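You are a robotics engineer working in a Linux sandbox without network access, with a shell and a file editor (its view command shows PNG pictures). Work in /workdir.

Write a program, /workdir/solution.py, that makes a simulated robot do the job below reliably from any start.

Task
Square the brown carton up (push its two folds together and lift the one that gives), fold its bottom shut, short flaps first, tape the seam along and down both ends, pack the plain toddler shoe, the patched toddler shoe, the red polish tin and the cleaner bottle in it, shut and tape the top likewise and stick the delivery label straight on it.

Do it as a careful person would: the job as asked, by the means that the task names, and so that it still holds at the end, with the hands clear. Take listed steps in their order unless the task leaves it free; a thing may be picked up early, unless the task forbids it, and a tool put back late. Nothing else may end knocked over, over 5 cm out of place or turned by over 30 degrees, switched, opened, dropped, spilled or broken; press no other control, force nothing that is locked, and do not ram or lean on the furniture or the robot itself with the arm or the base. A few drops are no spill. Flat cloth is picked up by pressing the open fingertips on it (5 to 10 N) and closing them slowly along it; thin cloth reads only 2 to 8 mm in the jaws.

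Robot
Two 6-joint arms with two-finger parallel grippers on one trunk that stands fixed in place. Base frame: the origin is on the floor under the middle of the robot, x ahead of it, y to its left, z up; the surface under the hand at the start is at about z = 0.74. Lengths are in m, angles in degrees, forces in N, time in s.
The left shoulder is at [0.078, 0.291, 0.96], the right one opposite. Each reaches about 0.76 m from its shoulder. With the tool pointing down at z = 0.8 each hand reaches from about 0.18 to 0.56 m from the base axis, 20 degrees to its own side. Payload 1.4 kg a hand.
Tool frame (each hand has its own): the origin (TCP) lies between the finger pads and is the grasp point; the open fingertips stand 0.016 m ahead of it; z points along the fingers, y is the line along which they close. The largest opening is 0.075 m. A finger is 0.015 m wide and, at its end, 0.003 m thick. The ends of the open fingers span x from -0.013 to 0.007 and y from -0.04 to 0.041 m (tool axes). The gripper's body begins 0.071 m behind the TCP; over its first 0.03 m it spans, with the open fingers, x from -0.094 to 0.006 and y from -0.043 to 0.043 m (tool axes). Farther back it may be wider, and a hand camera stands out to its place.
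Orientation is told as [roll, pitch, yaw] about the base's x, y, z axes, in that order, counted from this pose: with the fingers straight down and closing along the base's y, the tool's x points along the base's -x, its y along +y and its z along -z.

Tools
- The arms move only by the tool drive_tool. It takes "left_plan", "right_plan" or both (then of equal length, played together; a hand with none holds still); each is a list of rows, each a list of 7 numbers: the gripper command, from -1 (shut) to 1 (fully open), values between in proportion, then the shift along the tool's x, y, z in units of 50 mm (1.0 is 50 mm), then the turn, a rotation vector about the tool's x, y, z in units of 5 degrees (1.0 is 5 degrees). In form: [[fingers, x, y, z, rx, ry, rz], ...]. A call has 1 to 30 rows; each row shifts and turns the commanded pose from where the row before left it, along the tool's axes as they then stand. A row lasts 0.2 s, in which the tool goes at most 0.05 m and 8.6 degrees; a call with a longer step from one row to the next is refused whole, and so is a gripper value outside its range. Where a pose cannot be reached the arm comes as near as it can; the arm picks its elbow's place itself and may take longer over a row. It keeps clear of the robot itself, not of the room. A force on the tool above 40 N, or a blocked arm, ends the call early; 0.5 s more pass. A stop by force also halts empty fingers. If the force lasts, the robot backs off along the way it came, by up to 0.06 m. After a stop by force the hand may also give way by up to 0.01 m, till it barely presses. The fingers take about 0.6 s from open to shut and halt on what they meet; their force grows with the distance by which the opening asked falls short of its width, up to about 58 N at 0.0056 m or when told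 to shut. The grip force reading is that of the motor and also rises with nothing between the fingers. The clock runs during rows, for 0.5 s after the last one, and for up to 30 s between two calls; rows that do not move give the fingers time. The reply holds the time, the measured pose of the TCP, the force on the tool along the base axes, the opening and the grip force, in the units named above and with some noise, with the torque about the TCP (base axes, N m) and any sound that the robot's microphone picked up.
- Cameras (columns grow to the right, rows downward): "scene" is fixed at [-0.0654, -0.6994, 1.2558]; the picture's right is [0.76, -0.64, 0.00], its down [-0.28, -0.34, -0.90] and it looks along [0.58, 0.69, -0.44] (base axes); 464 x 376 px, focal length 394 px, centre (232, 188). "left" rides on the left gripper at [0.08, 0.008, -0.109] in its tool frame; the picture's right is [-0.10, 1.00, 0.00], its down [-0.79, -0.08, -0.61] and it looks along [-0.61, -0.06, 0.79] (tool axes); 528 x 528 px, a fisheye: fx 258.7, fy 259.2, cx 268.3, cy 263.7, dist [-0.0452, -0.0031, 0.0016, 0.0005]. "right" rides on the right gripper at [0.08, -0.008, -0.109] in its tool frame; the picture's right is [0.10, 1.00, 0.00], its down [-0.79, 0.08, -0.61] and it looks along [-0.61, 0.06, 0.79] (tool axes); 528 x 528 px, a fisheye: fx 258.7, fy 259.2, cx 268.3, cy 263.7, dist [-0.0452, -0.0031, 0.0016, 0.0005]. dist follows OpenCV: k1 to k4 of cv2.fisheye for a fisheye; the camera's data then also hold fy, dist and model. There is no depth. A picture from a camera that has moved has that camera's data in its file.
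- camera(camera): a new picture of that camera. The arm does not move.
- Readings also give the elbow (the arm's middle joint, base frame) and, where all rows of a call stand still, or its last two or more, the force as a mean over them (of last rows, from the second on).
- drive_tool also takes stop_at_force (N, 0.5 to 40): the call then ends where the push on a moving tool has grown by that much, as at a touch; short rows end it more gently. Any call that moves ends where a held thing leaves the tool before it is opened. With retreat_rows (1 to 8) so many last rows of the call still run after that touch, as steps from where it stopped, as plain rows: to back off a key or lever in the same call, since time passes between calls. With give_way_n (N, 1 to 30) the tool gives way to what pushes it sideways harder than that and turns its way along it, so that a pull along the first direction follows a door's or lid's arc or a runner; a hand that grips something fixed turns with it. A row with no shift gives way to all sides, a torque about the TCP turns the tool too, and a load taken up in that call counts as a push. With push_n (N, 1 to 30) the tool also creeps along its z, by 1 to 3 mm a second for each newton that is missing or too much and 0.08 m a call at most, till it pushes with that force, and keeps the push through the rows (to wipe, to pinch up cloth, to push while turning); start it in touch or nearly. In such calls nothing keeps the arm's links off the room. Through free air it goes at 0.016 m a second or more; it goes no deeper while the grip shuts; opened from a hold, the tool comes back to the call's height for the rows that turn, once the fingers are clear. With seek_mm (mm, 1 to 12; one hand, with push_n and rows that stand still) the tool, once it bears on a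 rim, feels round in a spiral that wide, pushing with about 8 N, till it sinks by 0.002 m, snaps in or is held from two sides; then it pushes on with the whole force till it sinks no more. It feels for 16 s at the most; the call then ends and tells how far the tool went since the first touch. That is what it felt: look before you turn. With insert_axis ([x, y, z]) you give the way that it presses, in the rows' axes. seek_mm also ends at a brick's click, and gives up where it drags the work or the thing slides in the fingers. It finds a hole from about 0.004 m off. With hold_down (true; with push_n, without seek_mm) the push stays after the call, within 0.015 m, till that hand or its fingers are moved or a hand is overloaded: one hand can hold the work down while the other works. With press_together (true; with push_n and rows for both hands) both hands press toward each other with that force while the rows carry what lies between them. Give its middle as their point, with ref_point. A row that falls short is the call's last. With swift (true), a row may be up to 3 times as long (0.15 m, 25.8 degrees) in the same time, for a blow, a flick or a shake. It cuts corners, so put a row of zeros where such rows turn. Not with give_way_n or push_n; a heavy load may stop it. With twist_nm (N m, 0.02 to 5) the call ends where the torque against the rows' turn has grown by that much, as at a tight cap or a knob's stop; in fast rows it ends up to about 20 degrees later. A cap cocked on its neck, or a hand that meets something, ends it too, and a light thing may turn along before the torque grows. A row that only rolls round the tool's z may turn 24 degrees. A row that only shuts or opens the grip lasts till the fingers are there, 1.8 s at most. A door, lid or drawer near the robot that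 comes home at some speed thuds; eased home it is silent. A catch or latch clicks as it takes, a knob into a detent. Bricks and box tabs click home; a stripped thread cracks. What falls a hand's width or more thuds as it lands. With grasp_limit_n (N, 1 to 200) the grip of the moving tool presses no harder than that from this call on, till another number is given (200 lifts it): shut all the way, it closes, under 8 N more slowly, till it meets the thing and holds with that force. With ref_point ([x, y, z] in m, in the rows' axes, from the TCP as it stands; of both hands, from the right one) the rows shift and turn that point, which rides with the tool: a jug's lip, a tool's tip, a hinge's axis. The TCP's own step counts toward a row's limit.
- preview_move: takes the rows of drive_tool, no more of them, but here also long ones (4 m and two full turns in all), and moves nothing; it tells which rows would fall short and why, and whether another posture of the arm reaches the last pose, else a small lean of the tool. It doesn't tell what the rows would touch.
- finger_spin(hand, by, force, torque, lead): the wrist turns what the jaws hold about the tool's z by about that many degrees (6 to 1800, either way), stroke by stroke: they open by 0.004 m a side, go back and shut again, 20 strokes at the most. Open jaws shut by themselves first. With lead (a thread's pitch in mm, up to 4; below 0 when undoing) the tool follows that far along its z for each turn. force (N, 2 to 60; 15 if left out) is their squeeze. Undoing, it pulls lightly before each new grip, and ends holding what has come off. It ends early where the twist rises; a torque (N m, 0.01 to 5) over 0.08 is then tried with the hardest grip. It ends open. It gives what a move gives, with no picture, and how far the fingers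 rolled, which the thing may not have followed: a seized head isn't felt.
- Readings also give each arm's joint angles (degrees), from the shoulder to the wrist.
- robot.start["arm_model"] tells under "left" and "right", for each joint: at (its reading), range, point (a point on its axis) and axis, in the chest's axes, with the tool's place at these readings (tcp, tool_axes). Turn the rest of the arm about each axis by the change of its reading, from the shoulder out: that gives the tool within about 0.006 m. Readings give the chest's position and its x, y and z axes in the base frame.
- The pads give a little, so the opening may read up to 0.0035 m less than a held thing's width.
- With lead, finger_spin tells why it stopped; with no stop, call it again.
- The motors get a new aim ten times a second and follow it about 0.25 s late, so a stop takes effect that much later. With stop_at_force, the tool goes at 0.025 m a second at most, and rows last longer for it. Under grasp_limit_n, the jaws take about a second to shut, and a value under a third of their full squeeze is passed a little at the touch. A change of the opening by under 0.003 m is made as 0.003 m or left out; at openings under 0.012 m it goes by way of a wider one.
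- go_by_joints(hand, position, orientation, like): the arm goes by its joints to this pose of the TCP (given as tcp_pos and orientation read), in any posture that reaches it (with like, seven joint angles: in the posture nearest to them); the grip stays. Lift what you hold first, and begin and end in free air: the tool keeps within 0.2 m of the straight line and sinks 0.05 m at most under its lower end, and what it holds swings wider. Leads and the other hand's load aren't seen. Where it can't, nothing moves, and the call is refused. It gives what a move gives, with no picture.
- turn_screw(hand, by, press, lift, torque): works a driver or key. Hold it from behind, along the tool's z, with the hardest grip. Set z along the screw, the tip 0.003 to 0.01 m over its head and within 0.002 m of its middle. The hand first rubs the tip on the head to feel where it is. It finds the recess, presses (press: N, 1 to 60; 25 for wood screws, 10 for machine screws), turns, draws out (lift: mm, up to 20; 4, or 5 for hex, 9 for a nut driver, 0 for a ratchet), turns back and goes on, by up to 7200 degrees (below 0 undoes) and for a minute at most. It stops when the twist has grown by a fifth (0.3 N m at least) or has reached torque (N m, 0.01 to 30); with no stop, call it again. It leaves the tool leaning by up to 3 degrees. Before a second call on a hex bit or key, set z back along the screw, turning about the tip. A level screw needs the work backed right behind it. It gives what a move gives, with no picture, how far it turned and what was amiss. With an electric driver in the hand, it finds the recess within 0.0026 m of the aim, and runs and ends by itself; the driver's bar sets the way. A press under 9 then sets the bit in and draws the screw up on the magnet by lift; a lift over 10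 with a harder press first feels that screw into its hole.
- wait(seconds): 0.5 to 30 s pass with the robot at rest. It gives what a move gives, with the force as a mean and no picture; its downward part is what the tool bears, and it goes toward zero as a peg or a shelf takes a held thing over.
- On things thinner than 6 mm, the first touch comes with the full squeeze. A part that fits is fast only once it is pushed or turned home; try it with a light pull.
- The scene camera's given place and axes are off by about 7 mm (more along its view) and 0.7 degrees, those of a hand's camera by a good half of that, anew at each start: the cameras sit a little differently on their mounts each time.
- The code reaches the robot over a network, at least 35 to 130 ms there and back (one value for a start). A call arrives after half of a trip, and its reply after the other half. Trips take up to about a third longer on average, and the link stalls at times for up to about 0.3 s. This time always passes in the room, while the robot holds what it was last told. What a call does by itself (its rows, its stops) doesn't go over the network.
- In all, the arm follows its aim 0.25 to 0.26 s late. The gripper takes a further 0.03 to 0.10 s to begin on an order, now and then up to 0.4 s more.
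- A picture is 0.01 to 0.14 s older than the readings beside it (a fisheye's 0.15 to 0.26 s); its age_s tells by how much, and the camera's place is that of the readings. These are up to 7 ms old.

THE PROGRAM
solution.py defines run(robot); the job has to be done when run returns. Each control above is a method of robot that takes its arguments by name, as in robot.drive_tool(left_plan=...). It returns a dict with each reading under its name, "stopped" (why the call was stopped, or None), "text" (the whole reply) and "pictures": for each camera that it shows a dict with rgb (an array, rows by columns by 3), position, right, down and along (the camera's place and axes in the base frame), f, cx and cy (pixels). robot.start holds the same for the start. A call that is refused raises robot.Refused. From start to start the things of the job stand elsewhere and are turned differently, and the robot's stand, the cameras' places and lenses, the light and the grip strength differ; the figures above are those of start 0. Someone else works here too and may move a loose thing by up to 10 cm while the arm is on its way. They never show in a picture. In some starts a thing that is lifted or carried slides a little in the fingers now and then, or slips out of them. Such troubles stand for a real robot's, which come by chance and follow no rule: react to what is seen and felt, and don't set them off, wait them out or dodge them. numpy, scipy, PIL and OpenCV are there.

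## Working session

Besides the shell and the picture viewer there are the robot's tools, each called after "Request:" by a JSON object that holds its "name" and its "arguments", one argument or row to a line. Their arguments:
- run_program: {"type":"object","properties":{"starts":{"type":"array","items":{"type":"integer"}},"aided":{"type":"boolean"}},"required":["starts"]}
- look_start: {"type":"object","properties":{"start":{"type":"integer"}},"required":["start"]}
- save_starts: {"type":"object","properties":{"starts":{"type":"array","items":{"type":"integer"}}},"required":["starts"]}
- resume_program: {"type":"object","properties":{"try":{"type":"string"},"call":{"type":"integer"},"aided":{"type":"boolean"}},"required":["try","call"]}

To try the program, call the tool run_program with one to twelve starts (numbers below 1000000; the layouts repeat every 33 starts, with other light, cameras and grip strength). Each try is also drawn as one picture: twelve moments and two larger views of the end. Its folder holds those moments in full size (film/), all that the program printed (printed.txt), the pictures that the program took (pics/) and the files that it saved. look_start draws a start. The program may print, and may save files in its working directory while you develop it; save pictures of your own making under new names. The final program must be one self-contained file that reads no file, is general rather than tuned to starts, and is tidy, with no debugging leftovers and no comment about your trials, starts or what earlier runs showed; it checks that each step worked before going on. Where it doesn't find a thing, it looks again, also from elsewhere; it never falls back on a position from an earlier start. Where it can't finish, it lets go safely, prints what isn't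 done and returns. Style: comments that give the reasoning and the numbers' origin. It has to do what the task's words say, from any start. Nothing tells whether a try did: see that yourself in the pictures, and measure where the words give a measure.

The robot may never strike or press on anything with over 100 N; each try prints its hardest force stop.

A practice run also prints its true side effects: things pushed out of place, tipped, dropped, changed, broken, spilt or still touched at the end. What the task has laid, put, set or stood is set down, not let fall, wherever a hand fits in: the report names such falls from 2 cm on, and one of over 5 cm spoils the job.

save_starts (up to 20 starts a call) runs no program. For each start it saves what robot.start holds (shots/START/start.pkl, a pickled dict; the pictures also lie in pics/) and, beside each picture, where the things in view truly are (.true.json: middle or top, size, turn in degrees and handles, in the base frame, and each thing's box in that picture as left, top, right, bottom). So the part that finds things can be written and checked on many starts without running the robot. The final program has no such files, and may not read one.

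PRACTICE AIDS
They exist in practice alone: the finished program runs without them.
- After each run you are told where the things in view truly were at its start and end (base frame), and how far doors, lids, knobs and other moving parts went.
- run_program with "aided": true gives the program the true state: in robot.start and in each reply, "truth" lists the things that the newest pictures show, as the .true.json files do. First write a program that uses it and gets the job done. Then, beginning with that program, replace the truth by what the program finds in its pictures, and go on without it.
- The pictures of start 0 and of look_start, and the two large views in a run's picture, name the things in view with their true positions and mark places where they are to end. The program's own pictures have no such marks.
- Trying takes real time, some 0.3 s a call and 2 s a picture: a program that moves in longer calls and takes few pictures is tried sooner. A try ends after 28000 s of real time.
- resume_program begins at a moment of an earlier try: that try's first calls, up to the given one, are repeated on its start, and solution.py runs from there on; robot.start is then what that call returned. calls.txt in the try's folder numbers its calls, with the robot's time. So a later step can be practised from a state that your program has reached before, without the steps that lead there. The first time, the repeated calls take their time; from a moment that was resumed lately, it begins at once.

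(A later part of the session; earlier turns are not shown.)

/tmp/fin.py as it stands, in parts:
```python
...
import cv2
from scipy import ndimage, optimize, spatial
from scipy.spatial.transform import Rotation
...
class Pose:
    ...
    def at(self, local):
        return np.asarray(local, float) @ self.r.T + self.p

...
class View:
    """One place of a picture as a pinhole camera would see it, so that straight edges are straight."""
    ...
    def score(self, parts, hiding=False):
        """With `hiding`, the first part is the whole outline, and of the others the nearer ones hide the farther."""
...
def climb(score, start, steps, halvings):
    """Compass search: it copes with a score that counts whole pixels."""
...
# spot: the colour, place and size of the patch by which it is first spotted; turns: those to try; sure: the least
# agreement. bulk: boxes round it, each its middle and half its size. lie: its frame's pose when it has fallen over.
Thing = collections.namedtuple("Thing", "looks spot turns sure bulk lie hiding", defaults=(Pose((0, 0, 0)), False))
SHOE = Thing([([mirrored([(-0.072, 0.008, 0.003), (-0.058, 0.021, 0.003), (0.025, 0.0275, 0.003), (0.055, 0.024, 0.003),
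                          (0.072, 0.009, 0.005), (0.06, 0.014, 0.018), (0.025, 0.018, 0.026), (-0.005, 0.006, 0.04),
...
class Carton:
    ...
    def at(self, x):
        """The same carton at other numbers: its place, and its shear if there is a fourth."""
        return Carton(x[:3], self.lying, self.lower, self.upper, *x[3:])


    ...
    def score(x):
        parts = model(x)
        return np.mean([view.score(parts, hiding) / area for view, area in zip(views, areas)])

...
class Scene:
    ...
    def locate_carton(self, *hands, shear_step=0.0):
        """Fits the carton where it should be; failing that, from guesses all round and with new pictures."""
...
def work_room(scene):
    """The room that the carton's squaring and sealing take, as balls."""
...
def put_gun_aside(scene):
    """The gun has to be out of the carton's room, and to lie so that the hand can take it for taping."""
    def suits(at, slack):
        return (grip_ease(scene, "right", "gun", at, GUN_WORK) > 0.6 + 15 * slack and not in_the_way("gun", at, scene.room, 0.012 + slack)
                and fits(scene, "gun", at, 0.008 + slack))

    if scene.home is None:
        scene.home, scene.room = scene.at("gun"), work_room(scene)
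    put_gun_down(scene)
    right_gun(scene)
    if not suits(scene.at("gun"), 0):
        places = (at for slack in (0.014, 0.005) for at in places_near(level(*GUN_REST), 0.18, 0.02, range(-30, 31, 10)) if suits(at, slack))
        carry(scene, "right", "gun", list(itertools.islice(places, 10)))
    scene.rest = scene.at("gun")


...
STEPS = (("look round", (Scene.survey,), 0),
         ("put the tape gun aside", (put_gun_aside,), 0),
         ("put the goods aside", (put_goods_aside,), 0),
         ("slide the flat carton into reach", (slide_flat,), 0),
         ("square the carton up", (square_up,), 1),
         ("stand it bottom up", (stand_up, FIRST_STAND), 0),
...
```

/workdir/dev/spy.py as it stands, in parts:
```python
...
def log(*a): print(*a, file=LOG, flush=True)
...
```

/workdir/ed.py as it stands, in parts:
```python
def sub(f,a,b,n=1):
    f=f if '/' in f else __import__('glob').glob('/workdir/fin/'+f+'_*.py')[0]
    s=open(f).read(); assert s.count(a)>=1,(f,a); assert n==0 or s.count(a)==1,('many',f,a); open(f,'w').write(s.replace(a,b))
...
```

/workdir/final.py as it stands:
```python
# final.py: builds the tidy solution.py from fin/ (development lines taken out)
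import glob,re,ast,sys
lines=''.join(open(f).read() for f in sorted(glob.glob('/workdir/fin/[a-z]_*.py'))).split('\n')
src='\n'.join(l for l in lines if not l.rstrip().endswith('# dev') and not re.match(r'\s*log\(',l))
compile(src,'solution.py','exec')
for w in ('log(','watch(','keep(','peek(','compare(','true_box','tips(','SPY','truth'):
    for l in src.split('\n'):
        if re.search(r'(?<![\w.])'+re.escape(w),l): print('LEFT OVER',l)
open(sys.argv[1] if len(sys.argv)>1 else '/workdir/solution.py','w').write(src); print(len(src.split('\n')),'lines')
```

```bash
cd /workdir && sed -n 1850,2290p /tmp/fin.py
```

```text
    scene.outcomes = []
    rig.park("left")
    scene.locate_carton("right")


def on_flap(hinge, inward, r, angle, radius, gap, corner, push):
    """The hand with axes r and a fingertip's corner on the outer face of a flap that is folded in by an angle."""
    c, s = cs(angle)
    out = UP * s - inward * c
    return tipped(hinge + radius * (UP * c + inward * s) + (0.004 + gap) * out, r, corner).pressing(-push * out)


def flap_angle(rig, hand, corner, hinge, inward):
    """The angle of the flap under the fingertip."""
    arm = rig.pose(hand).at(corner) - hinge
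    return math.degrees(math.atan2(arm @ inward, arm[2])) + 3


def spread_long(scene):
    """Bends both long flaps out by 12 degrees, of which a few stay: leaning in by 3, one bars the short flaps."""
    rig, carton = scene.rig, scene.carton
    box = carton.frame()

    def finger(h, how, out, up=0.0, push=0.0):
        tip = vec(0, -SIDE[h] * (SHORT - 0.003 + out), carton.height() - 0.016 + up)
        return (box @ tipped(tip, rot(vec(1, 0, 0), how[0]) @ leaning(180, how[1]))).pressing(-push * SIDE[h] * box.r[:, 1])

    how = {h: best(itertools.product((0, -12), (0, 15, 30, 45, 55)),
                   lambda k: margin(h, finger(h, k, -0.025, 0.035), finger(h, k, 0.02)) / 6, "reach the long flaps") for h in HANDS}
    rig.fingers(left=0, right=0)
    rig.approach(**{h: finger(h, how[h], -0.025, 0.035) for h in HANDS})
    rig.settle(*HANDS)
    rig.move(speed=0.03, rest=5, **{h: [finger(h, how[h], -0.025), finger(h, how[h], 0), finger(h, how[h], 0.02, 0, 2)] for h in HANDS})
    rig.move(speed=0.05, **{h: [finger(h, how[h], -0.02), finger(h, how[h], -0.025, 0.035)] for h in HANDS})
    rig.park("left")
    scene.locate_carton("right")


def fold_short(scene):
    """Both short flaps at once, so that the pushes cancel. They spring back by 60 degrees, so they are taken to 150."""
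    if scene.jammed or scene.carton.lower == SHUT:  # standing the carton up has left a flap leaning in
        spread_long(scene)
    rig, carton, scene.jammed = scene.rig, scene.carton, False
    box = carton.frame()
    inward = {h: -SIDE[h] * box.r[:, 0] for h in HANDS}
    hinge = {h: box.at((LONG * SIDE[h], -0.008, carton.below + WALL - 0.004)) for h in HANDS}

    def finger(h, skew, angle, push=0.0):
        # The ramp of the fingers bears down on the flap's edge: a level push would shear the carton flat.
        lean = np.interp(angle, (0, 15, 30, 60, 90, 120, 135, 150, 165), (12, 14, 18, 27, 30, 27, 23, 17, 8))
        ahead = np.interp(angle, (30, 60, 90, 150), (40, 33, 24, 18))
        along = -(UP * cs(ahead)[0] + box.r[:, 1] * cs(ahead)[1]) * cs(lean)[0] + inward[h] * cs(lean)[1]
        corner = RAMP_END + (EDGE_END - RAMP_END) * np.interp(angle, (100, 125), (0, 1))
        return on_flap(hinge[h], inward[h], tool_axes(along, -inward[h]) @ rot_z(skew), angle, np.interp(angle, (90, 120), (0.064, 0.058)),
                       np.interp(angle, (0, 15, 30), (0.01, 0.006, 0)), corner, push)

    def fold(*steps, speed=0.03):
        rig.move(speed=speed, rest=2, **{h: [finger(h, skew[h], *step) for step in steps] for h in HANDS})
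        angles = [flap_angle(rig, h, EDGE_END, hinge[h], inward[h]) for h in HANDS]
        return np.mean(angles)

    skew = {h: best((0, 10, 20, 30, -10), lambda k: 0.3 + margin(h, *(finger(h, k, a) for a in (0, 60, 90, 150))) / 16, "reach the short flaps")
            for h in HANDS}
    rig.fingers(left=0, right=0)
    rig.approach(**{h: finger(h, skew[h], 0).shifted(-0.03 * inward[h] + 0.01 * UP) for h in HANDS})
    rig.settle(*HANDS)
    for steps in (((0, 0), (15, 0), (30, 1)), ((45, 2),), ((60, 3),), ((75, 3), (90, 3)), ((105, 3), (120, 3)), ((135, 3), (145, 3))):
        aim, reached = steps[-1][0], fold(*steps)
        if reached < aim - 20:
            scene.jammed = aim == 30
            rig.move(speed=0.05, **{h: finger(h, skew[h], min(reached, 90)).shifted(0.02 * UP - 0.02 * inward[h]) for h in HANDS})
            raise Trouble("the short flaps jam")
    while reached < 147.5 and aim < 160:
        aim += np.clip(149 - reached, 2, 6)
        reached = fold((aim, 3))
    rig.wait(15)  # the creases creep, which is worth another 10 degrees
    fold(*((angle,) for angle in (135, 120, 105, 90, 70)), speed=0.06)
    rig.move(speed=0.06, **{h: finger(h, skew[h], 45).shifted(0.065 * UP - 0.05 * inward[h]) for h in HANDS})
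    scene.set_carton(Carton(carton.place, False, carton.lower, HALF_SHUT))
    rig.park("left")
    scene.locate_carton("right")
    if reached < 140:
        raise Trouble("the short flaps have not gone in")


def holding(box, top, up=0.0, push=0.0):
    """The open left hand across the seam, a finger on each long flap."""
    return (box @ tipped(vec(0.015, 0, top + up), leaning(180, 48), EDGE_END)).pressing(-push * UP)


def holds_flaps(scene):
    return scene.hold is not None and np.linalg.norm(scene.rig.goal["left"].p - holding(scene.hold, scene.carton.height()).p) < 0.025


def fold_long(scene):
    """Folds both long flaps down and leaves the left hand holding them, for they would spring back by 45 degrees.

    The two pushes lie in one line and the right hand is open, with two points on its flap: else the carton spins.
    """
    if holds_flaps(scene):
        return
    rig, carton, scene.hold = scene.rig, scene.carton, None
    box, top = carton.frame(), carton.below + WALL + 0.002
    s, f = box.r[:, 0], box.r[:, 1]
    axes = {"left": box.r @ rot(vec(1, 0, 0), 12) @ leaning(180, 56), "right": box.r @ leaning(-90, 46)}
    corner = {"left": EDGE_END, "right": RAMP_END}

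    def hinge(h, angle):
        return box.at((np.interp(angle, (60, 90), (0, 0.015 if h == "left" else -0.03)), -SHORT * SIDE[h], top - 0.002))

    def finger(h, angle, push=0.0, gap=0.0):
        return on_flap(hinge(h, angle), f * SIDE[h], axes[h], angle, 0.064, np.interp(angle, (0, 30, 90), (0.004, 0.001, -0.002)) + gap, corner[h], push)

    rig.fingers(left=0, right=0.07)
    rig.approach(**{h: finger(h, 0, gap=0.03) for h in HANDS})
    rig.move(speed=0.08, **{h: finger(h, 0, gap=0.012) for h in HANDS})
    rig.settle(*HANDS)
    rig.move(speed=0.03, **{h: [finger(h, 0), finger(h, 4, 2)] for h in HANDS})
    # A fingertip that sinks has less lever, and pushes the carton away: each is led by what it lags behind its path.
    lead = {h: np.zeros(3) for h in HANDS}
    for angle, push, keep_lead in ((10, 4, 1), (16, 6, 1), (22, 6, 1), (28, 6, 1), (35, 6, 1), (43, 6, 1), (52, 6, 0.9), (63, 6, 0.7), (76, 6, 0.5), (90, 7, 0)):
        rig.move(speed=0.03, rest=1, **{h: finger(h, angle, push).shifted(keep_lead * lead[h]) for h in HANDS})
        for h in HANDS:
            lag = finger(h, angle).at(corner[h]) - rig.pose(h).at(corner[h])
            lead[h] = np.clip(keep_lead * lead[h] + 0.9 * lag, -0.025, 0.025)
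        angles = [flap_angle(rig, h, corner[h], hinge(h, 90), f * SIDE[h]) for h in HANDS]
    if max(abs(angle - 88) for angle in angles) > 11:
        raise Trouble("the long flaps have not gone down")
    rig.grip["right"] = -1.0
    rig.move(speed=0.04, right=finger("right", 90, 7).shifted(-0.03 * s))
    for share in (0, 0.33, 0.66, 1):  # one left finger stays on its flap while the other crosses the seam
        rig.grip["left"] = 0.062 * share / 0.0375 - 1
        rig.move(speed=0.05, left=holding(box, top, 0.003, 4).shifted(-0.031 * (1 - share) * f))
    rig.move(speed=0.04, rest=2, left=holding(box, top, 0, 16))
    rig.move(speed=0.06, right=finger("right", 90, gap=0.03).shifted(-0.04 * s))
    scene.set_carton(Carton(carton.place, False, carton.lower, SHUT))
    if abs(box.local(scene.locate_carton("right").frame().p)[1]) > 0.02:
        raise Trouble("the carton has slid away under the holding hand")
    scene.hold = box


def check_gun(scene):
    """The gun's weight can pivot it between the pads. The red hub of its roll, right before the camera, tells.

    Returns the grip as it now is: each degree takes the roller 3.4 mm off the seam, and 12 mm off the tape misses it.
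    """
    picture = scene.look("right")
    picture.pose = GUN_WORK.pose @ scene.rig.arms["right"].mount
    view = View(picture, vec(0.09, 0.01, 0.04), 1, scene.on_table)

    def moved(x):
        return Pose(GUN_WORK.pose.p + (x[0], 0, 0), rot(vec(0, 1, 0), x[1])) @ Pose(-GUN_WORK.pose.p)

    def score(x):
        hub, ring = moved(x).at(HUB), moved(x).at(drum(0.125, 0.026, 0.052, (0.056,)))
        return view.score([([hub], counts(red=2, rest=-1)), ([ring], counts(red=-1))]) / max(view.score([([hub], counts(red=1, rest=1))]), 1)

    x, agrees = max((climb(score, (0, pivot), (0.004, 4), 4) for pivot in (-15, 0, 15, 30, 45)), key=lambda f: f[1])
    x[1] -= np.clip(x[1], 0, 3.5)  # the fit reads up to that much on a gun that lies true
    grip = GUN_WORK._replace(pose=moved(x).inverse() @ GUN_WORK.pose)
    note_held(scene, "right", "gun", grip)
    if abs(x[0]) > 0.012 or abs(x[1]) > 6:
        raise Trouble("the gun has slipped in the fingers")
    return grip


def tape(scene):
    """One stroke of the gun: up the right end, along the seam, down the left end, and a tilt that cuts the tape.

    The tape sticks under 4 N or more, with a rip for each 2 cm; the carton slides at a third of what holds it down.
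    The corners are felt for: there the soft wrist lets the roller swing round the edge.
    """
    rig, box, top = scene.rig, scene.carton.frame(), scene.carton.height() - 0.0005
    grip = take(scene, "right", "gun", lambda at: best([GUN_WORK], lambda g: grip_ease(scene, "right", "gun", at, g), "grip the gun"))
    if not holds_flaps(scene):
        raise Trouble("the left hand has had to let the flaps go")
    s, end, lead = box.r[:, 0], OUTSIDE[0] + ROLLER_RADIUS, 0.0

    def gun(along, up, slope, ahead=0.0, down=0.0):
        """The roller's place from the top's middle, the handle's slope over the way ahead, and the push."""
        nose, back = -(s * cs(slope)[0] + UP * cs(slope)[1]), UP * cs(slope)[0] - s * cs(slope)[1]
        frame = tipped(box.at((along, lead, top + up)), np.column_stack([nose, back, cross(nose, back)]), ROLLER)
        return (frame @ grip.pose).pressing(ahead * s - down * UP)

    def roll(*steps):
        nonlocal lead
        rig.move(speed=0.025, spin=15, rest=1, right=[gun(*step) for step in steps])
        at = box.local((rig.pose("right") @ grip.pose.inverse()).at(ROLLER)) - top * UP
        lead = np.clip(lead - 0.4 * np.clip(at[1], -0.004, 0.004), -0.008, 0.008)  # gently back on to the seam
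        return at[0], at[2]

    def aside(up, push=0.0):
        """The shut left fingers on the far flap, beside the gun's track: they keep the carton from sliding."""
        return (box @ tipped(vec(0.06, -0.06, top + up), leaning(135, 64) @ rot_z(-30), EDGE_END)).pressing(-push * UP)

    rig.travel("right", gun(-end - 0.035, -0.05, 102), speed=0.15)
    rig.settle("right")
    grip = check_gun(scene)
    rig.move(left=holding(scene.hold, top, 0, 25))
    rig.heard.clear()
    near, up = roll((-end, -0.05, 102), (-end, -0.05, 102, 2.5))
    if max(abs(near + end), abs(roll((near, -0.05, 102, 7))[0] + end)) > 0.016:
        raise Trouble("the carton does not stand firm against the roller")
    roll((near, -0.024, 102, 7, -1))
    if not rig.heard["rip"]:
        roll((near - 0.03, -0.024, 102))
        raise Trouble("the tape does not stick")
    for rise in np.arange(-0.018, 0.03, 0.005):
        along, lid = roll((near, rise, 102, 5.5, -1))
        if along > near + 0.018:
            break
    near_leg = rig.heard["rip"]
    along, lid = roll((near + 0.02, lid, 100, 0.5, 8), (near + 0.03, lid, 97, 1, 9), (near + 0.045, lid, 92, 1, 9))
    # The roller keeps the flaps shut now, and the left hand gets out of its way.
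    rig.move(speed=0.06, left=[holding(scene.hold, top, 0, 6), holding(scene.hold, top, 0.025)])
    scene.hold = None
    rig.fingers(left=0)
    rig.move(speed=0.06, left=[aside(0.025), aside(0), aside(0, 24)])
    far = near + 2 * end
    along, lid = roll((-0.05, lid, 78, 1, 9), (0.03, lid, 62, 1, 9), (far - 0.045, lid, 48, 1, 8))
    for beyond in np.arange(-0.035, 0.04, 0.005):
        along, up = roll((far + beyond, lid, 45, 1, 7))
        if up < lid - 0.006:
            break
    seam, high, low = rig.heard["rip"] - near_leg, lid - 0.02, lid - 0.064
    # The flaps end 5 mm short of the wall. A push into that notch would make the roller climb back.
    for _ in range(3):
        high -= 0.006
        if roll((along, high, 37))[1] < lid - 0.02:
            break
    far, up = roll((along, high, 36, -2.5))
    far, up = roll((far, high, 35, -3))
    roll((far, high, 35, -7))
    roll((far, low, 35, -7, 1))
    whole = min(near_leg, rig.heard["rip"] - near_leg - seam) >= 2 and seam >= 10 and not rig.heard["snap"]
    roll((far, low, 42, -5), (far, low, 54, -5))  # the blade meets the tape at 50 degrees
    roll((far, low, 50), (far + 0.037, low + 0.005, 50))
    rig.move(speed=0.06, left=[aside(0), aside(0.03)])
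    rig.park("left")
    if not whole:
        raise Trouble("the strip of tape is not whole")


def label_axes(pitch, skew, side):
    """In the label's frame: jaws above and below it, pointing along it and down by `pitch`, the camera to one side."""
    return rot(vec(0, 1, 0), pitch) @ rot_z(skew) @ tool_axes(vec(1, 0, 0), vec(0, side, 0))


def see_label(scene, frame):
    """How the label lies in the plane of a frame, as seen by the right camera; None where it isn't there."""
    def model(x):
        return placed_looks(LABEL.looks, frame @ Pose((x[0], x[1], -FEEDER_TOP), rot_z(x[2])))

    pictures = []
    for picture in itertools.islice(scene.views("right", frame.p, 0.24, 72), 3):
        pictures.append(picture)
        x, agrees = fit(pictures, model, (0, 0, 0), (0.012, 0.012, 8), scene.on_table)
        if agrees > LABEL.sure:
            return Pose((x[0], x[1], 0), rot_z(x[2]))
    return None


def label_place(scene):
    """Amid the near top flap, as the instruction card shows it."""
    return scene.carton.frame() @ Pose((0, 0.043, scene.carton.height()), rot_z(180))


def stick_label(scene):
    """The left hand draws the label by its free end and lays it on the near flap; the right one presses it on."""
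    rig = scene.rig
    end = vec(-0.039, 0, 0)  # the fingertips' place on the label, 18 mm in from its end
    laying = ((-0.036, 0.1, 15), (-0.032, 0.06, 14), (-0.034, 0.04, 14), (-0.038, 0.025, 16), (-0.039, 0.015, 22))

    def drawing(pitch, skew, side):
        pinch = tipped(end + FEEDER_TOP * UP, label_axes(pitch, skew, side))
        return [feeder @ pinch.shifted(vec(x, 0, z)) for x, z in ((-0.033, 0.06), (-0.033, 0), (0, 0), (-0.015, 0.005), (-0.03, 0.03), (-0.04, 0.08))]

    def laid(at, option, steps=laying):
        return [at @ tipped(vec(x, 0, up), label_axes(pitch, *option[1:])) for x, up, pitch in steps]

    def presser(x, y, up=0.0, push=0.0):
        return (goal @ tipped(vec(x, y, up), leaning(132, 36), EDGE_END)).pressing(-push * UP)

    rig.park("left")
    scene.locate_carton("right")
    rig.park("right")
    feeder = scene.locate("label", "left")
    rig.fingers(left=0.024, right=0)
    for _ in range(4):
        # The label is stiff: jaws that slope by over 30 degrees would lever it against the feeder.
        how = best(itertools.product((22, 30), (0, -10, 10, -20, 20, -30, 30, 45, -45), (1, -1)),
                   lambda k: min(rig.ease("left", drawing(*k), 0.024, "label"), margin("left", *laid(label_place(scene), k)) / 8), "reach the label")
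        way = drawing(*how)
        rig.travel("left", way[0])  # from lower down the label is seen too much edge on
        if np.linalg.norm(scene.locate("label", "left", [scene.look("left")]).p - feeder.p) < 0.015:
            break
        feeder = scene.locate("label", "left")
    else:
        raise Trouble("the label's feeder does not stay in one place")
    rig.move(speed=0.06, left=way[1])
    rig.settle("left")
    rig.move(speed=0.04, left=way[2])
    rig.settle("left")
    rig.fingers(rows=6, left=0)
    rig.move(speed=0.04, left=way[3:])
    in_hand = tipped(end, label_axes(-13, *how[1:])).inverse()  # it droops
    rig.load["left"] = Load(placed(in_hand, block_balls(Pose((0, 0, 0)), (0.057, 0.038, 0.015))))
    rig.travel("left", laid(label_place(scene), how)[0], speed=0.15)
    rig.move(speed=0.05, left=laid(label_place(scene), how)[1])
    rig.settle("left")
    rig.load["left"] = NO_LOAD
    slipped = see_label(scene, rig.pose("left") @ in_hand)
    if slipped is None:
        raise Trouble("the label is not in the fingers")
    goal = label_place(scene)
    rig.move(speed=0.03, rest=2, left=laid(goal @ slipped.inverse(), how)[1:])
    rig.travel("right", presser(0.045, 0, 0.03))
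    rig.move(speed=0.04, right=[presser(0.045, 0), presser(0.045, 0, 0, 6), presser(0.02, 0, 0, 6)])
    rig.fingers(left=0.016)
    rig.move(speed=0.04, left=laid(goal @ slipped.inverse(), how, ((-0.07, 0.015, 22), (-0.12, 0.04, 22))))
    rig.move(speed=0.05, right=[presser(0.02, 0), presser(0.02, 0, 0.02)])
    rig.park("left")
    for x, y in itertools.product((0.045, 0.0, -0.025, -0.047), (0, 0.027, -0.027)):  # dabs: a stroke would drag the carton along
        rig.move(speed=0.06, right=[presser(x, y, 0.02), presser(x, y), presser(x, y, 0, 6), presser(x, y), presser(x, y, 0.02)])


def check_label(scene):
    lies = see_label(scene, label_place(scene))
    if lies is None or abs(heading(lies.r[:, 0])) > 8:
        raise Trouble("the label does not lie straight on the carton")


def put_gun_back(scene):
    def away():  # at its handle or at its roll; 5 cm and 30 degrees are allowed
        ends = cuboid((0, 0.125), (0,), (0,))
        return np.linalg.norm(scene.at("gun").at(ends) - scene.home.at(ends), axis=1).max() > 0.029

    if scene.home is None:
        return
    right_gun(scene)
    if away():
        scene.rig.park("left")
        carry(scene, "right", "gun", list(places_near(scene.home, 0.01, 0.01, (0, -5, 5))))
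        scene.locate("gun", "right")
        if away():
            raise Trouble("the gun does not lie where it was found")


# Each step: what it does, the function and its further arguments, and how many steps to go back if it fails.
STEPS = (("look round", (Scene.survey,), 0),
         ("put the tape gun aside", (put_gun_aside,), 0),
         ("put the goods aside", (put_goods_aside,), 0),
         ("slide the flat carton into reach", (slide_flat,), 0),
         ("square the carton up", (square_up,), 1),
         ("stand it bottom up", (stand_up, FIRST_STAND), 0),
         ("fold the short bottom flaps", (fold_short,), 0),
         ("bring it between the hands", (shift, SEALING), 0),
         ("have the tape gun ready", (put_gun_aside,), 0),
         ("fold the long bottom flaps", (fold_long,), 0),
         ("tape the bottom", (tape,), 2),
         ("put the tape gun aside again", (put_gun_aside,), 0),
         ("tip the carton over", (tip_over,), 0),
         ("stand it upright", (stand_up, PACKING), 0),
         *((f"pack the {name}", (pack, name), 0) for name in GOODS),
         ("bring the carton between the hands", (shift, SEALING), 0),
         ("fold the short top flaps", (fold_short,), 0),
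         ("set it straight again", (shift, SEALING), 0),
         ("have the tape gun ready again", (put_gun_aside,), 0),
         ("fold the long top flaps", (fold_long,), 0),
         ("tape the top", (tape,), 2),
         ("put the tape gun down", (put_gun_down,), 0),
         ("stick the label on", (stick_label,), 0),
         ("see that the label lies straight", (check_label,), 0),
         ("put the tape gun back", (put_gun_back,), 0),
         ("take the hands away", (lambda scene: scene.rig.park(*HANDS),), 0))


def let_go(scene):
    """After a setback: draws the hands back, puts down what they still hold, and parks them; one that holds flaps down stays."""
    rig = scene.rig

    def loosen(h):
        if scene.held[h]:
            name, grip = scene.held[h]
            rig.fingers(rows=5, force=grip.force, **{h: 0})
            if grip.widths[0] < rig.opening(h) < grip.widths[1]:
                return
            under = rig.pose(h) @ grip.pose.inverse()
            scene.put(name, (*under.p[:2], heading(under.r[:, 0])))  # it has fallen about there
            scene.dropped.add(name)
        release(scene, h, max(rig.opening(h) + 0.012, 0.02))

    def draw_back(h):
        if np.linalg.norm(rig.pose(h).p - PARKED[h].p) > 0.03:
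            rig.move(speed=0.05, **{h: clear_of(rig.pose(h), 0.03)})

    def unload(h):
        if scene.held[h]:
            name, grip = scene.held[h]
            set_down(scene, h, best(places_near(level(*scene.places[name]), 0.12, 0.02, (0, -20, 20)),
                                    lambda at: fits(scene, name, at, 0.01) and grip_ease(scene, h, name, at, grip), f"put the {name} down"))

    for action, hand in itertools.product((loosen, draw_back, unload, rig.park), ("right",) if holds_flaps(scene) else HANDS):
        with contextlib.suppress(Trouble, rig.robot.Refused):
            action(hand)
    if scene.carton:
        with contextlib.suppress(Trouble, rig.robot.Refused):
            scene.locate_carton("right")


def run(robot):
    scene, done, setbacks = Scene(Rig(robot)), 0, collections.Counter()
    while done < len(STEPS):
        what, (step, *arguments), back = STEPS[done]
        try:
            step(scene, *arguments)
            done += 1
        except (Trouble, robot.Refused) as trouble:
            print(f"Trying to {what}: {trouble}")
            setbacks[done] += 1
            if setbacks[done] > 5:
                scene.hold = None
                # The last two steps tidy up, and are still tried.
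                following = max(done + 1, len(STEPS) - 2)
                print("Not done:", "; ".join(what for what, _, _ in STEPS[done:following]))
                done = following
            else:
                done -= back
            let_go(scene)
```

```bash
cd /workdir && cat ed.py && cat fin/k_job.py | sed -n 45,103p && grep -n "agrees = max((climb" -A4 fin/j_seal.py && cat dev/spy.py | head -120
```

```text
def sub(f,a,b,n=1):
    f=f if '/' in f else __import__('glob').glob('/workdir/fin/'+f+'_*.py')[0]
    s=open(f).read(); assert s.count(a)>=1,(f,a); assert n==0 or s.count(a)==1,('many',f,a); open(f,'w').write(s.replace(a,b))
def cut(f,a,b,new):
    """replace from the start of a up to (not including) b"""
    f=f if '/' in f else __import__('glob').glob('/workdir/fin/'+f+'_*.py')[0]
    s=open(f).read(); assert s.count(a)==1,(f,a,s.count(a)); i=s.index(a); j=s.index(b,i+1) if b else len(s); open(f,'w').write(s[:i]+new+s[j:])
         ("take the hands away", (lambda scene: scene.rig.park(*HANDS),), 0))


def let_go(scene):
    """After a setback: draws the hands back, puts down what they still hold, and parks them; one that holds flaps down stays."""
    rig = scene.rig

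    def loosen(h):
        if scene.held[h]:
            name, grip = scene.held[h]
            rig.fingers(rows=5, force=grip.force, **{h: 0})
            if grip.widths[0] < rig.opening(h) < grip.widths[1]:
                return
            under = rig.pose(h) @ grip.pose.inverse()
            scene.put(name, (*under.p[:2], heading(under.r[:, 0])))  # it has fallen about there
            scene.dropped.add(name)
        release(scene, h, max(rig.opening(h) + 0.012, 0.02))

    def draw_back(h):
        if np.linalg.norm(rig.pose(h).p - PARKED[h].p) > 0.03:
            rig.move(speed=0.05, **{h: clear_of(rig.pose(h), 0.03)})

    def unload(h):
        if scene.held[h]:
            name, grip = scene.held[h]
            set_down(scene, h, best(places_near(level(*scene.places[name]), 0.12, 0.02, (0, -20, 20)),
                                    lambda at: fits(scene, name, at, 0.01) and grip_ease(scene, h, name, at, grip), f"put the {name} down"))

    for action, hand in itertools.product((loosen, draw_back, unload, rig.park), ("right",) if holds_flaps(scene) else HANDS):
        with contextlib.suppress(Trouble, rig.robot.Refused):
            action(hand)
    if scene.carton:
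        with contextlib.suppress(Trouble, rig.robot.Refused):
            scene.locate_carton("right")


def run(robot):
    robot = spied(robot)  # dev
    scene, done, setbacks = Scene(Rig(robot)), 0, collections.Counter()
    done = resumed(scene)  # dev
    while done < len(STEPS):
        what, (step, *arguments), back = STEPS[done]
        if checkpoint(scene, done): return  # dev
        try:
            step(scene, *arguments)
            done += 1
        except (Trouble, robot.Refused) as trouble:
            print(f"Trying to {what}: {trouble}")
            if halted(scene, trouble): return  # dev
            setbacks[done] += 1
            if setbacks[done] > 5:
                scene.hold = None
                # The last two steps tidy up, and are still tried.
                following = max(done + 1, len(STEPS) - 2)
                print("Not done:", "; ".join(what for what, _, _ in STEPS[done:following]))
                done = following
            else:
                done -= back
            let_go(scene)
159:    x, agrees = max((climb(score, (0, pivot), (0.004, 4), 4) for pivot in (-15, 0, 15, 30, 45)), key=lambda f: f[1])
160-    keep("held gun", [picture], None, x)  # dev
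161-    log("   gun in hand", x.round(4), "q%.2f" % agrees)
162-    x[1] -= np.clip(x[1], 0, 3.5)  # the fit reads up to that much on a gun that lies true
163-    grip = GUN_WORK._replace(pose=moved(x).inverse() @ GUN_WORK.pose)


# ---- development only ----
import pickle, zlib, time, traceback
np.set_printoptions(precision=4, suppress=True, linewidth=200)
LOG = open("log.txt", "w"); STATES = {}; SPY = None
def log(*a): print(*a, file=LOG, flush=True)
def flat(x):
    n = type(x).__name__
    if n in ("Load", "Grip", "Thing"): return {"__nt": n, "v": [flat(v) for v in x]}
    if n in ("Pose", "Arm", "Carton", "Rig", "Scene"): return {"__cls": n, "v": {k: flat(v) for k, v in x.__dict__.items() if k not in ("robot", "reply", "heard")}}
    if isinstance(x, dict): return {k: flat(v) for k, v in x.items()}
    if isinstance(x, (list, tuple)): return type(x)(flat(v) for v in x)
    return x
def unflat(x):
    if isinstance(x, dict) and "__nt" in x: return globals()[x["__nt"]](*[unflat(v) for v in x["v"]])
    if isinstance(x, dict) and "__cls" in x:
        o = object.__new__(globals()[x["__cls"]]); o.__dict__.update(unflat(x["v"])); return o
    if isinstance(x, dict): return {k: unflat(v) for k, v in x.items()}
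    if isinstance(x, (list, tuple)): return type(x)(unflat(v) for v in x)
    return x
TAKEN = {"label"}
class Spy:
    def __init__(s, robot):
        s.robot, s.start, s.Refused, s.n, s.truth, s.now, s.rig, s.said = robot, robot.start, robot.Refused, 0, {}, {}, None, ""
        s.note(robot.start)
    def note(s, r):
        if r.get("truth"):
            s.now = {t["name"].replace("brown carton ", ""): t for t in r["truth"]}
            for n, t in s.now.items():
                if n in s.truth and "flap" not in n and "wall" not in n and "inside" not in n and "cone" not in n and "centre" in t and n != "brown carton":
                    mine = next((k for k, v in dict(TRUE, gun="red tape gun").items() if v == n), None)
                    d = np.subtract(t["centre"], s.truth[n]["centre"])
                    if np.linalg.norm(d[:2]) > 0.008 and not (mine in TAKEN): log("   MOVED", n, np.round(1000 * d), "tilt", t.get("tilt"))
                    if mine in TAKEN and not any(v and v[0] == mine for v in s.scene.held.values()) and mine != "label": TAKEN.discard(mine)
            s.truth.update(s.now)
        if s.rig: TAKEN.update(v[0] for v in s.scene.held.values() if v); TAKEN.update(GOODS if max(v[1] for v in STATES.values() or [(0, 0)]) > 17 else ())
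    def angles(s):
        return " ".join("%s=%.0f" % ("".join(w[:2] if i == 0 else w[0] for i, w in enumerate(n.split())), t["now"]) for n, t in sorted(s.now.items()) if "now" in t and abs(t["now"]) > 3 and n not in ("back wall", "right wall"))
    def __getattr__(s, name):
        def call(**k):
            r = getattr(s.robot, name)(**k); s.n += 1; s.note(r)
            if name == "camera":
                log("#%d cam %s" % (s.n, k["camera"]), s.angles() if s.angles() != s.said else ""); s.said = s.angles()
            elif name != "wait":
                t = "#%d" % s.n
                for h in HANDS:
                    if h + "_plan" in k and s.rig:
                        t += " %s%s F%s o%.0f e%s" % (h[0].upper(), np.round(1000 * np.array(r[h + "_tcp_pos"])).astype(int).tolist(), np.round(r[h + "_ft_force"]).astype(int).tolist(), r[h + "_opening"] * 1000,
                                                      np.round((r[h + "_tcp_pos"] - s.rig.aim[h].p) * 1000).astype(int).tolist())
                extra = [l for l in r["text"].split("\n") if not l.startswith(("clock", "left_", "right_", "chest", "left joints", "right joints", "truth"))]
                log(t.replace(", ", ","), *["!" + e[:150] for e in extra if e])
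            return r
        return call
def spied(robot):
    global SPY
    SPY = Spy(robot)
    if RESUME: SPY.start = dict(SPY.start, pictures={h: dict(rgb=0, right=[1,0,0], down=[0,1,0], along=[0,0,1], position=[0,0,0], f=1, fy=1, cx=1, cy=1, dist=[0]) for h in HANDS})
    return SPY
def resumed(scene):
    rig = scene.rig; done = 0
    if RESUME:
        SPY.n, done, blob = RESUME; old = unflat(pickle.loads(zlib.decompress(blob)))
        fresh = dict(rig.blocks); rig.__dict__.update(old.__dict__.pop("rig").__dict__); scene.__dict__.update(old.__dict__); rig.blocks.update(fresh)
        if "shapes" not in old.__dict__:
            done = done + (done > 7) + (done > 9) + (done > 18) + (done > 20)
            if scene.home is not None:
                keep_ = dict(rig.blocks); scene.remove("carton"); scene.room = work_room(scene); rig.blocks = keep_
        if "ends" not in old.__dict__: y = table_grid(CELL)[scene.free][:, 1]; scene.ends = (y.min(), y.max())
        if "wall" not in rig.blocks: rig.blocks["wall"] = wall_at(table_grid(CELL)[scene.free][:, 1].max() + 0.045)
    SPY.rig = rig; SPY.scene = scene; SPY.first = done
    return done
def checkpoint(scene, done):
    log("== %d %s  call %d t%.0f cpu%.0f" % (done, STEPS[done][0], SPY.n, scene.rig.reply["clock"], time.process_time()))
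    STATES[SPY.n] = (SPY.n, done, zlib.compress(pickle.dumps(flat(scene)))); pickle.dump(STATES, open("states.pkl", "wb"))
    if done == UNTIL and "dev_end" in globals(): dev_end(scene)
    return done == UNTIL
def halted(scene, trouble):
    log("TROUBLE", trouble, "|", " < ".join(f.name for f in traceback.extract_tb(trouble.__traceback__)[:0:-1] if f.name[0] != "<"))
    if not DRY:
        for c in ("scene", "left", "right"): SPY.camera(camera=c)
    return HALT
TRUE = {"plain shoe": "plain toddler shoe", "patched shoe": "patched toddler shoe", "tin": "red polish tin", "bottle": "cleaner bottle", "label": "delivery label"}
def true_place(name):
    T = SPY.now
    if name in TRUE and TRUE[name] in T: t = T[TRUE[name]]; return vec(*t["centre"][:2], t["yaw"] + 90), t["centre"][2], t.get("tilt", 0)
    if name == "gun" and "red tape gun" in T: t = T["red tape gun"]; return vec(*t["handles"][0][:2], t["yaw"]), t["handles"][0][2], t.get("tilt", 0)
    if name == "carton" and "brown carton" in T:
        t = T["brown carton"]; e = vec(*cs(t["yaw"])); return vec(*(t["centre"][:2] + 0.085 * e), t["yaw"]), 0, 0
    if name == "box" and "brown carton" in T and "back wall" in T:
        return vec(*(np.add(T["brown carton"]["centre"], T["back wall"]["centre"]) / 2)[:2], T["brown carton"]["yaw"]), 0, 0
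def compare(name, x):
    if x is None: return None
    x = x.place if name == "box" else x; t = true_place(name); out = "%.3f %.3f %.0f" % tuple(x)
    if t is None: return out
    d = x - t[0]; turn = 0 if name in ("tin", "bottle") else (d[2] + 90) % 180 - 90 if name == "box" else wrap(d[2])
    return out + " off %.0f %.0f %.0f" % (*d[:2] * 1000, turn) + (" tilt %s" % t[2] if t[2] > 3 else "")
def peek(name, frame):
    if not SPY.truth or DRY: return ""
    SPY.camera(camera="right"); t = true_place(name)
    return name if t is None else "%s %s turn %.0f tilt %s" % (name, np.round(1000 * frame.local((*t[0][:2], t[1]))), wrap(t[0][2] - heading(frame.r[:, 0])), t[2])
DRY = False
def watch(*what):
    if not SPY.truth or DRY: return
    SPY.camera(camera="scene"); t = SPY.now.get("brown carton")
    if t: log("   watch", *what, np.round(1000 * np.array(t["centre"])).astype(int).tolist(), "y%.0f t%s" % (t["yaw"], t.get("tilt", 0)))
def keep(name, pictures, guess, x):
    if DRY or not KEEP: return
    pics = [dict(rgb=cv2.imencode(".png", p.rgb)[1], pose=flat(p.pose), f=p.f, c=p.c, angles=p.angles, radii=p.radii, colours={k: np.packbits(v) for k, v in p.colours.items()}) for p in pictures]
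    pickle.dump(dict(name=name, pics=pics, guess=flat(guess), x=x, truth=SPY.now, free=SPY.scene.free), open("fit_%03d_%s.pkl" % (SPY.n, name.replace(" ", "_")), "wb"))
KEEP = True
def felt(rig, hand):
    q, load = rig.joints(hand), rig.load[hand]
    lag = joints_for(hand, rig.aim[hand]) - q - give_under(hand, q, load.middle, load.weight * UP) - rig.trim[hand]
    G = np.array([give_under(hand, q, load.point, e) for e in np.eye(3)]).T
    W = vec(0.1, 0.1, 0.1, 1, 1, 1) * JOINT_STIFFNESS
    return np.linalg.lstsq(G * W[:, None], lag * W, rcond=None)[0]
def true_box(box):
    if not SPY.truth or DRY: return ""
    SPY.camera(camera="scene"); t = SPY.now.get("brown carton")
```

```bash
cd /workdir && python3 - <<'EOF'
from ed import sub
s=open('fin/a_kin.py').read()
doc='''"""Makes up a flat carton, packs it, seals it and labels it, with two soft arms and the cameras on their hands.

The readings of such arms are degrees off, so the program first calibrates both of them on the scuffs in the table's
paint, and from then on plans in true poses (Arm, Rig). Things are found by fitting their outlines to the colours in
the pictures (fit, Scene). The job is the list STEPS at the end: each step checks its own result and raises Trouble,
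upon which the hands let go, look again and repeat it. Lengths are in m, angles in degrees, forces in N.
"""
'''
open('fin/a_kin.py','w').write(doc+s)
sub('a','from scipy import ndimage, optimize, spatial','from scipy import ndimage, spatial')
sub('j','''    x, agrees = max((climb(score, (0, pivot), (0.004, 4), 4) for pivot in (-15, 0, 15, 30, 45)), key=lambda f: f[1])
''','''    x = max((climb(score, (0, pivot), (0.004, 4), 4) for pivot in (-15, 0, 15, 30, 45)), key=lambda f: f[1])[0]
''')
sub('j','''log("   gun in hand", x.round(4), "q%.2f" % agrees)''','''log("   gun in hand", x.round(4), "q%.2f" % score(x))''')
sub('f','''lie: its frame's pose when it has fallen over.
''','''lie: its frame's pose when it has fallen over.
# hiding: whether its parts hide one another (see View.score).
''')
sub('i','''        scene.home, scene.room = scene.at("gun"), work_room(scene)
''','''        scene.room = work_room(scene)
        scene.home = scene.rest = scene.at("gun")
''')
sub('k','''        except (Trouble, robot.Refused) as trouble:
''','''        except Exception as trouble:  # whatever it is, a refused call too: the hands have to let go safely
''')
sub('k','''        with contextlib.suppress(Trouble, rig.robot.Refused):
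            action(hand)''','''        with contextlib.suppress(Exception):  # each of these is worth doing even if the one before has failed
            action(hand)''')
sub('k','''        with contextlib.suppress(Trouble, rig.robot.Refused):
            scene.locate_carton("right")''','''        with contextlib.suppress(Exception):
            scene.locate_carton("right")''')
sub('dev/spy.py','''log("TROUBLE", trouble,''','''log("TROUBLE", "" if isinstance(trouble, Trouble) else "BUG " + repr(trouble), trouble,''')
EOF
grep -n "optimize" fin/*.py dev/*.py dry.py | head; python3 final.py /tmp/fin.py; python3 unused.py /tmp/fin.py; python3 go.py halt=0; python3 dry.py st/3.pkl
```

```text
LEFT OVER     """log(red / green) and log(blue / green) of each pixel: they hardly change with light and shade."""
2288 lines
unused top ['run']
attrs never read set()
longest line 161
3 dry to step 28 21s over 4r:2.4 23r:5.2 near {} 
```

Request:
{"name": "run_program", "arguments": {
  "starts": [69,75,80,81,82,83,84,85,86,87,88,89]
}}

```text
start 69: the program ran to its end; ended at 1278 s after 678 calls; force stops 0; side effects: none; picture: runs/117_start69/film.png
truly, at the start (base frame, m): brown carton middle [0.362, -0.032, 0.742], turned -62.0 degrees; plain toddler shoe middle [0.4, 0.362, 0.761], turned 168.0 degrees; brown carton inside top [0.318, -0.054, 0.828], turned -62.0 degrees; patched toddler shoe middle [0.335, 0.174, 0.761], turned -91.0 degrees; red polish tin middle [0.54, 0.156, 0.752], turned -107.0 degrees; cleaner bottle middle [0.636, 0.057, 0.784], turned 96.0 degrees; delivery label middle [0.498, 0.285, 0.815], turned -96.0 degrees; brown carton left bottom flap middle [0.262, -0.044, 0.749], turned to 0.0 degrees (shut 90.0, open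 0.0); brown carton front bottom flap middle [0.275, -0.077, 0.742], turned to 0.0 degrees (shut 90.0, open 0.0); brown carton left wall middle [0.346, 0.0, 0.749], turned to 2.0 degrees (shut 90.0, open 0.0); brown carton left top flap middle [0.43, 0.044, 0.749], turned to 0.0 degrees (shut 90.0, open 0.0); brown carton back bottom flap middle [0.353, -0.228, 0.752], turned to 0.0 degrees (shut 90.0, open 0.0); brown carton front top flap middle [0.45, 0.014, 0.742], turned to 0.0 degrees (shut 90.0, open 0.0); brown carton back wall middle [0.441, -0.182, 0.752], turned to 178.0 degrees (shut 90.0, open 0.0); brown carton right bottom flap middle [0.373, -0.257, 0.745], turned to -0.0 degrees (shut 90.0, open 0.0); brown carton right wall middle [0.457, -0.213, 0.745], turned to 2.0 degrees (shut 90.0, open 0.0)
truly, at the end (base frame, m): brown carton middle [0.486, -0.062, 0.797], turned -49.0 degrees; delivery label middle [0.384, -0.142, 0.855], turned -138.0 degrees; brown carton back top flap middle [0.383, -0.142, 0.853], turned to 90.2 degrees (shut 90.0, open 0.0); brown carton right top flap middle [0.471, -0.175, 0.847], turned to 92.3 degrees (shut 90.0, open 0.0); brown carton back wall middle [0.35, -0.171, 0.797], turned to 87.9 degrees (shut 90.0, open 0.0); label feeder middle [0.523, 0.282, 0.777], turned -96.0 degrees; brown carton front top flap middle [0.453, -0.09, 0.853], turned to 90.3 degrees (shut 90.0, open 0.0); brown carton right wall middle [0.498, -0.208, 0.797], turned to 92.1 degrees (shut 90.0, open 0.0)
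truly, parts that move: brown carton left bottom flap turns from 90 (shut) to 0 (open) degrees: 0 at the start, 0 to 158.7 on the way, 89.7 at the end; brown carton front bottom flap turns from 90 (shut) to 0 (open) degrees: 0 at the start, -2.7 to 90.3 on the way, 90 at the end; brown carton left wall turns from 90 (shut) to 0 (open) degrees: 2 at the start, 2 to 135 on the way, 92.1 at the end; brown carton left top flap turns from 90 (shut) to 0 (open) degrees: 0 at the start, 0 to 146.7 on the way, 90 at the end; brown carton back bottom flap turns from 90 (shut) to 0 (open) degrees: 0 at the start, -10 to 90.3 on the way, 90 at the end; brown carton front top flap turns from 90 (shut) to 0 (open) degrees: 0 at the start, -10.9 to 90.3 on the way, 90.3 at the end; brown carton back wall turns from 90 (shut) to 0 (open) degrees: 178 at the start, 45 to 178 on the way, 87.9 at the end; brown carton right bottom flap turns from 90 (shut) to 0 (open) degrees: -0 at the start, -0 to 144 on the way, 89.7 at the end

start 75: the program ran to its end; ended at 1393 s after 761 calls; force stops 0; side effects: none; picture: runs/117_start75/film.png
truly, at the start (base frame, m): brown carton middle [0.437, -0.041, 0.742], turned -88.0 degrees; plain toddler shoe middle [0.451, 0.336, 0.761], turned -3.0 degrees; brown carton inside top [0.388, -0.042, 0.828], turned -88.0 degrees; patched toddler shoe middle [0.395, 0.17, 0.761], turned -102.0 degrees; red polish tin middle [0.725, 0.22, 0.752], turned 131.0 degrees; cleaner bottle middle [0.557, 0.181, 0.784], turned 89.0 degrees; delivery label middle [0.543, 0.321, 0.815], turned -83.0 degrees; brown carton front bottom flap middle [0.339, -0.044, 0.742], turned to 0.0 degrees (shut 90.0, open 0.0); brown carton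 left bottom flap middle [0.341, -0.008, 0.749], turned to 0.0 degrees (shut 90.0, open 0.0); brown carton back bottom flap middle [0.343, -0.213, 0.752], turned to 0.0 degrees (shut 90.0, open 0.0); brown carton left wall middle [0.436, -0.006, 0.749], turned to 2.0 degrees (shut 90.0, open 0.0); brown carton right bottom flap middle [0.348, -0.248, 0.745], turned to -0.0 degrees (shut 90.0, open 0.0); brown carton back wall middle [0.442, -0.211, 0.752], turned to 178.0 degrees (shut 90.0, open 0.0); brown carton right wall middle [0.443, -0.246, 0.745], turned to 2.0 degrees (shut 90.0, open 0.0); brown carton left top flap middle [0.531, -0.003, 0.749], turned to 0.0 degrees (shut 90.0, open 0.0); brown carton front top flap middle [0.536, -0.038, 0.742], turned to 0.0 degrees (shut 90.0, open 0.0)
truly, at the end (base frame, m): brown carton middle [0.498, -0.055, 0.797], turned -49.0 degrees; delivery label middle [0.395, -0.136, 0.855], turned -140.0 degrees; brown carton back top flap middle [0.394, -0.135, 0.853], turned to 90.2 degrees (shut 90.0, open 0.0); brown carton right top flap middle [0.482, -0.167, 0.848], turned to 91.2 degrees (shut 90.0, open 0.0); brown carton back wall middle [0.362, -0.163, 0.797], turned to 87.9 degrees (shut 90.0, open 0.0); brown carton right wall middle [0.509, -0.201, 0.797], turned to 92.1 degrees (shut 90.0, open 0.0); brown carton front top flap middle [0.465, -0.083, 0.853], turned to 90.2 degrees (shut 90.0, open 0.0); label feeder middle [0.569, 0.324, 0.777], turned -83.0 degrees
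truly, parts that move: brown carton front bottom flap turns from 90 (shut) to 0 (open) degrees: 0 at the start, -1.5 to 90.3 on the way, 90 at the end; brown carton left bottom flap turns from 90 (shut) to 0 (open) degrees: 0 at the start, 0 to 154 on the way, 90 at the end; brown carton back bottom flap turns from 90 (shut) to 0 (open) degrees: 0 at the start, -10 to 90.4 on the way, 90 at the end; brown carton left wall turns from 90 (shut) to 0 (open) degrees: 2 at the start, 2 to 135 on the way, 92.1 at the end; brown carton right bottom flap turns from 90 (shut) to 0 (open) degrees: -0 at the start, -0 to 145.5 on the way, 89.8 at the end; brown carton back wall turns from 90 (shut) to 0 (open) degrees: 178 at the start, 45 to 178 on the way, 87.9 at the end; brown carton right wall turns from 90 (shut) to 0 (open) degrees: 2 at the start, 2 to 135 on the way, 92.1 at the end; brown carton left top flap turns from 90 (shut) to 0 (open) degrees: 0 at the start, 0 to 145.5 on the way, 90 at the end
Trying to pack the patched shoe: a move was stopped: stopped in row 6 (left hand): the held thing left the tool; the commanded pose is now the measured one
Trying to pack the tin: a move was stopped: stopped in row 4 (right hand): the held thing left the tool; the commanded pose is now the measured one

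start 80: the program ran to its end; ended at 1280 s after 697 calls; force stops 0; side effects: none; picture: runs/117_start80/film.png
truly, at the start (base frame, m): plain toddler shoe middle [0.328, 0.309, 0.761], turned 6.0 degrees; brown carton inside top [0.361, -0.044, 0.828], turned -93.0 degrees; patched toddler shoe middle [0.359, 0.129, 0.761], turned -91.0 degrees; red polish tin middle [0.421, 0.292, 0.752], turned -143.0 degrees; cleaner bottle middle [0.501, 0.388, 0.784], turned 163.0 degrees; delivery label middle [0.555, 0.225, 0.815], turned -54.0 degrees; brown carton left bottom flap middle [0.318, -0.006, 0.749], turned to 0.0 degrees (shut 90.0, open 0.0); brown carton front bottom flap middle [0.312, -0.041, 0.742], turned to 0.0 degrees (shut 90.0, open 0.0); brown carton left wall middle [0.413, -0.012, 0.749], turned to 2.0 degrees (shut 90.0, open 0.0); brown carton back bottom flap middle [0.302, -0.211, 0.752], turned to 0.0 degrees (shut 90.0, open 0.0); brown carton right bottom flap middle [0.304, -0.246, 0.745], turned to -0.0 degrees (shut 90.0, open 0.0); brown carton back wall middle [0.401, -0.217, 0.752], turned to 178.0 degrees (shut 90.0, open 0.0); brown carton right wall middle [0.399, -0.252, 0.745], turned to 2.0 degrees (shut 90.0, open 0.0); brown carton left top flap middle [0.508, -0.018, 0.749], turned to 0.0 degrees (shut 90.0, open 0.0); brown carton front top flap middle [0.51, -0.053, 0.742], turned to 0.0 degrees (shut 90.0, open 0.0); label feeder middle [0.576, 0.241, 0.777], turned -54.0 degrees
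truly, at the end (base frame, m): brown carton middle [0.489, -0.054, 0.797], turned -48.0 degrees; delivery label middle [0.388, -0.136, 0.855], turned -138.0 degrees; brown carton back top flap middle [0.388, -0.136, 0.853], turned to 90.2 degrees (shut 90.0, open 0.0); brown carton right top flap middle [0.476, -0.167, 0.847], turned to 92.6 degrees (shut 90.0, open 0.0); brown carton back wall middle [0.355, -0.164, 0.797], turned to 87.9 degrees (shut 90.0, open 0.0); brown carton front top flap middle [0.457, -0.082, 0.853], turned to 90.3 degrees (shut 90.0, open 0.0); brown carton right wall middle [0.503, -0.2, 0.797], turned to 92.1 degrees (shut 90.0, open 0.0); red tape gun middle [0.492, -0.43, 0.769], turned 19.0 degrees; brown carton left top flap middle [0.369, -0.051, 0.849], turned to 90.0 degrees (shut 90.0, open 0.0)
truly, parts that move: brown carton left bottom flap turns from 90 (shut) to 0 (open) degrees: 0 at the start, 0 to 154.6 on the way, 89.7 at the end; brown carton front bottom flap turns from 90 (shut) to 0 (open) degrees: 0 at the start, -2 to 90.3 on the way, 90 at the end; brown carton left wall turns from 90 (shut) to 0 (open) degrees: 2 at the start, 2 to 135 on the way, 92.1 at the end; brown carton back bottom flap turns from 90 (shut) to 0 (open) degrees: 0 at the start, -10.6 to 90.3 on the way, 90 at the end; brown carton right bottom flap turns from 90 (shut) to 0 (open) degrees: -0 at the start, -0 to 147.5 on the way, 89.7 at the end; brown carton back wall turns from 90 (shut) to 0 (open) degrees: 178 at the start, 45 to 178 on the way, 87.9 at the end; brown carton right wall turns from 90 (shut) to 0 (open) degrees: 2 at the start, 2 to 135 on the way, 92.1 at the end; brown carton left top flap turns from 90 (shut) to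 0 (open) degrees: 0 at the start, 0 to 145.9 on the way, 90 at the end

start 81: the program ran to its end; ended at 1377 s after 726 calls; force stops 0; side effects: none; picture: runs/117_start81/film.png
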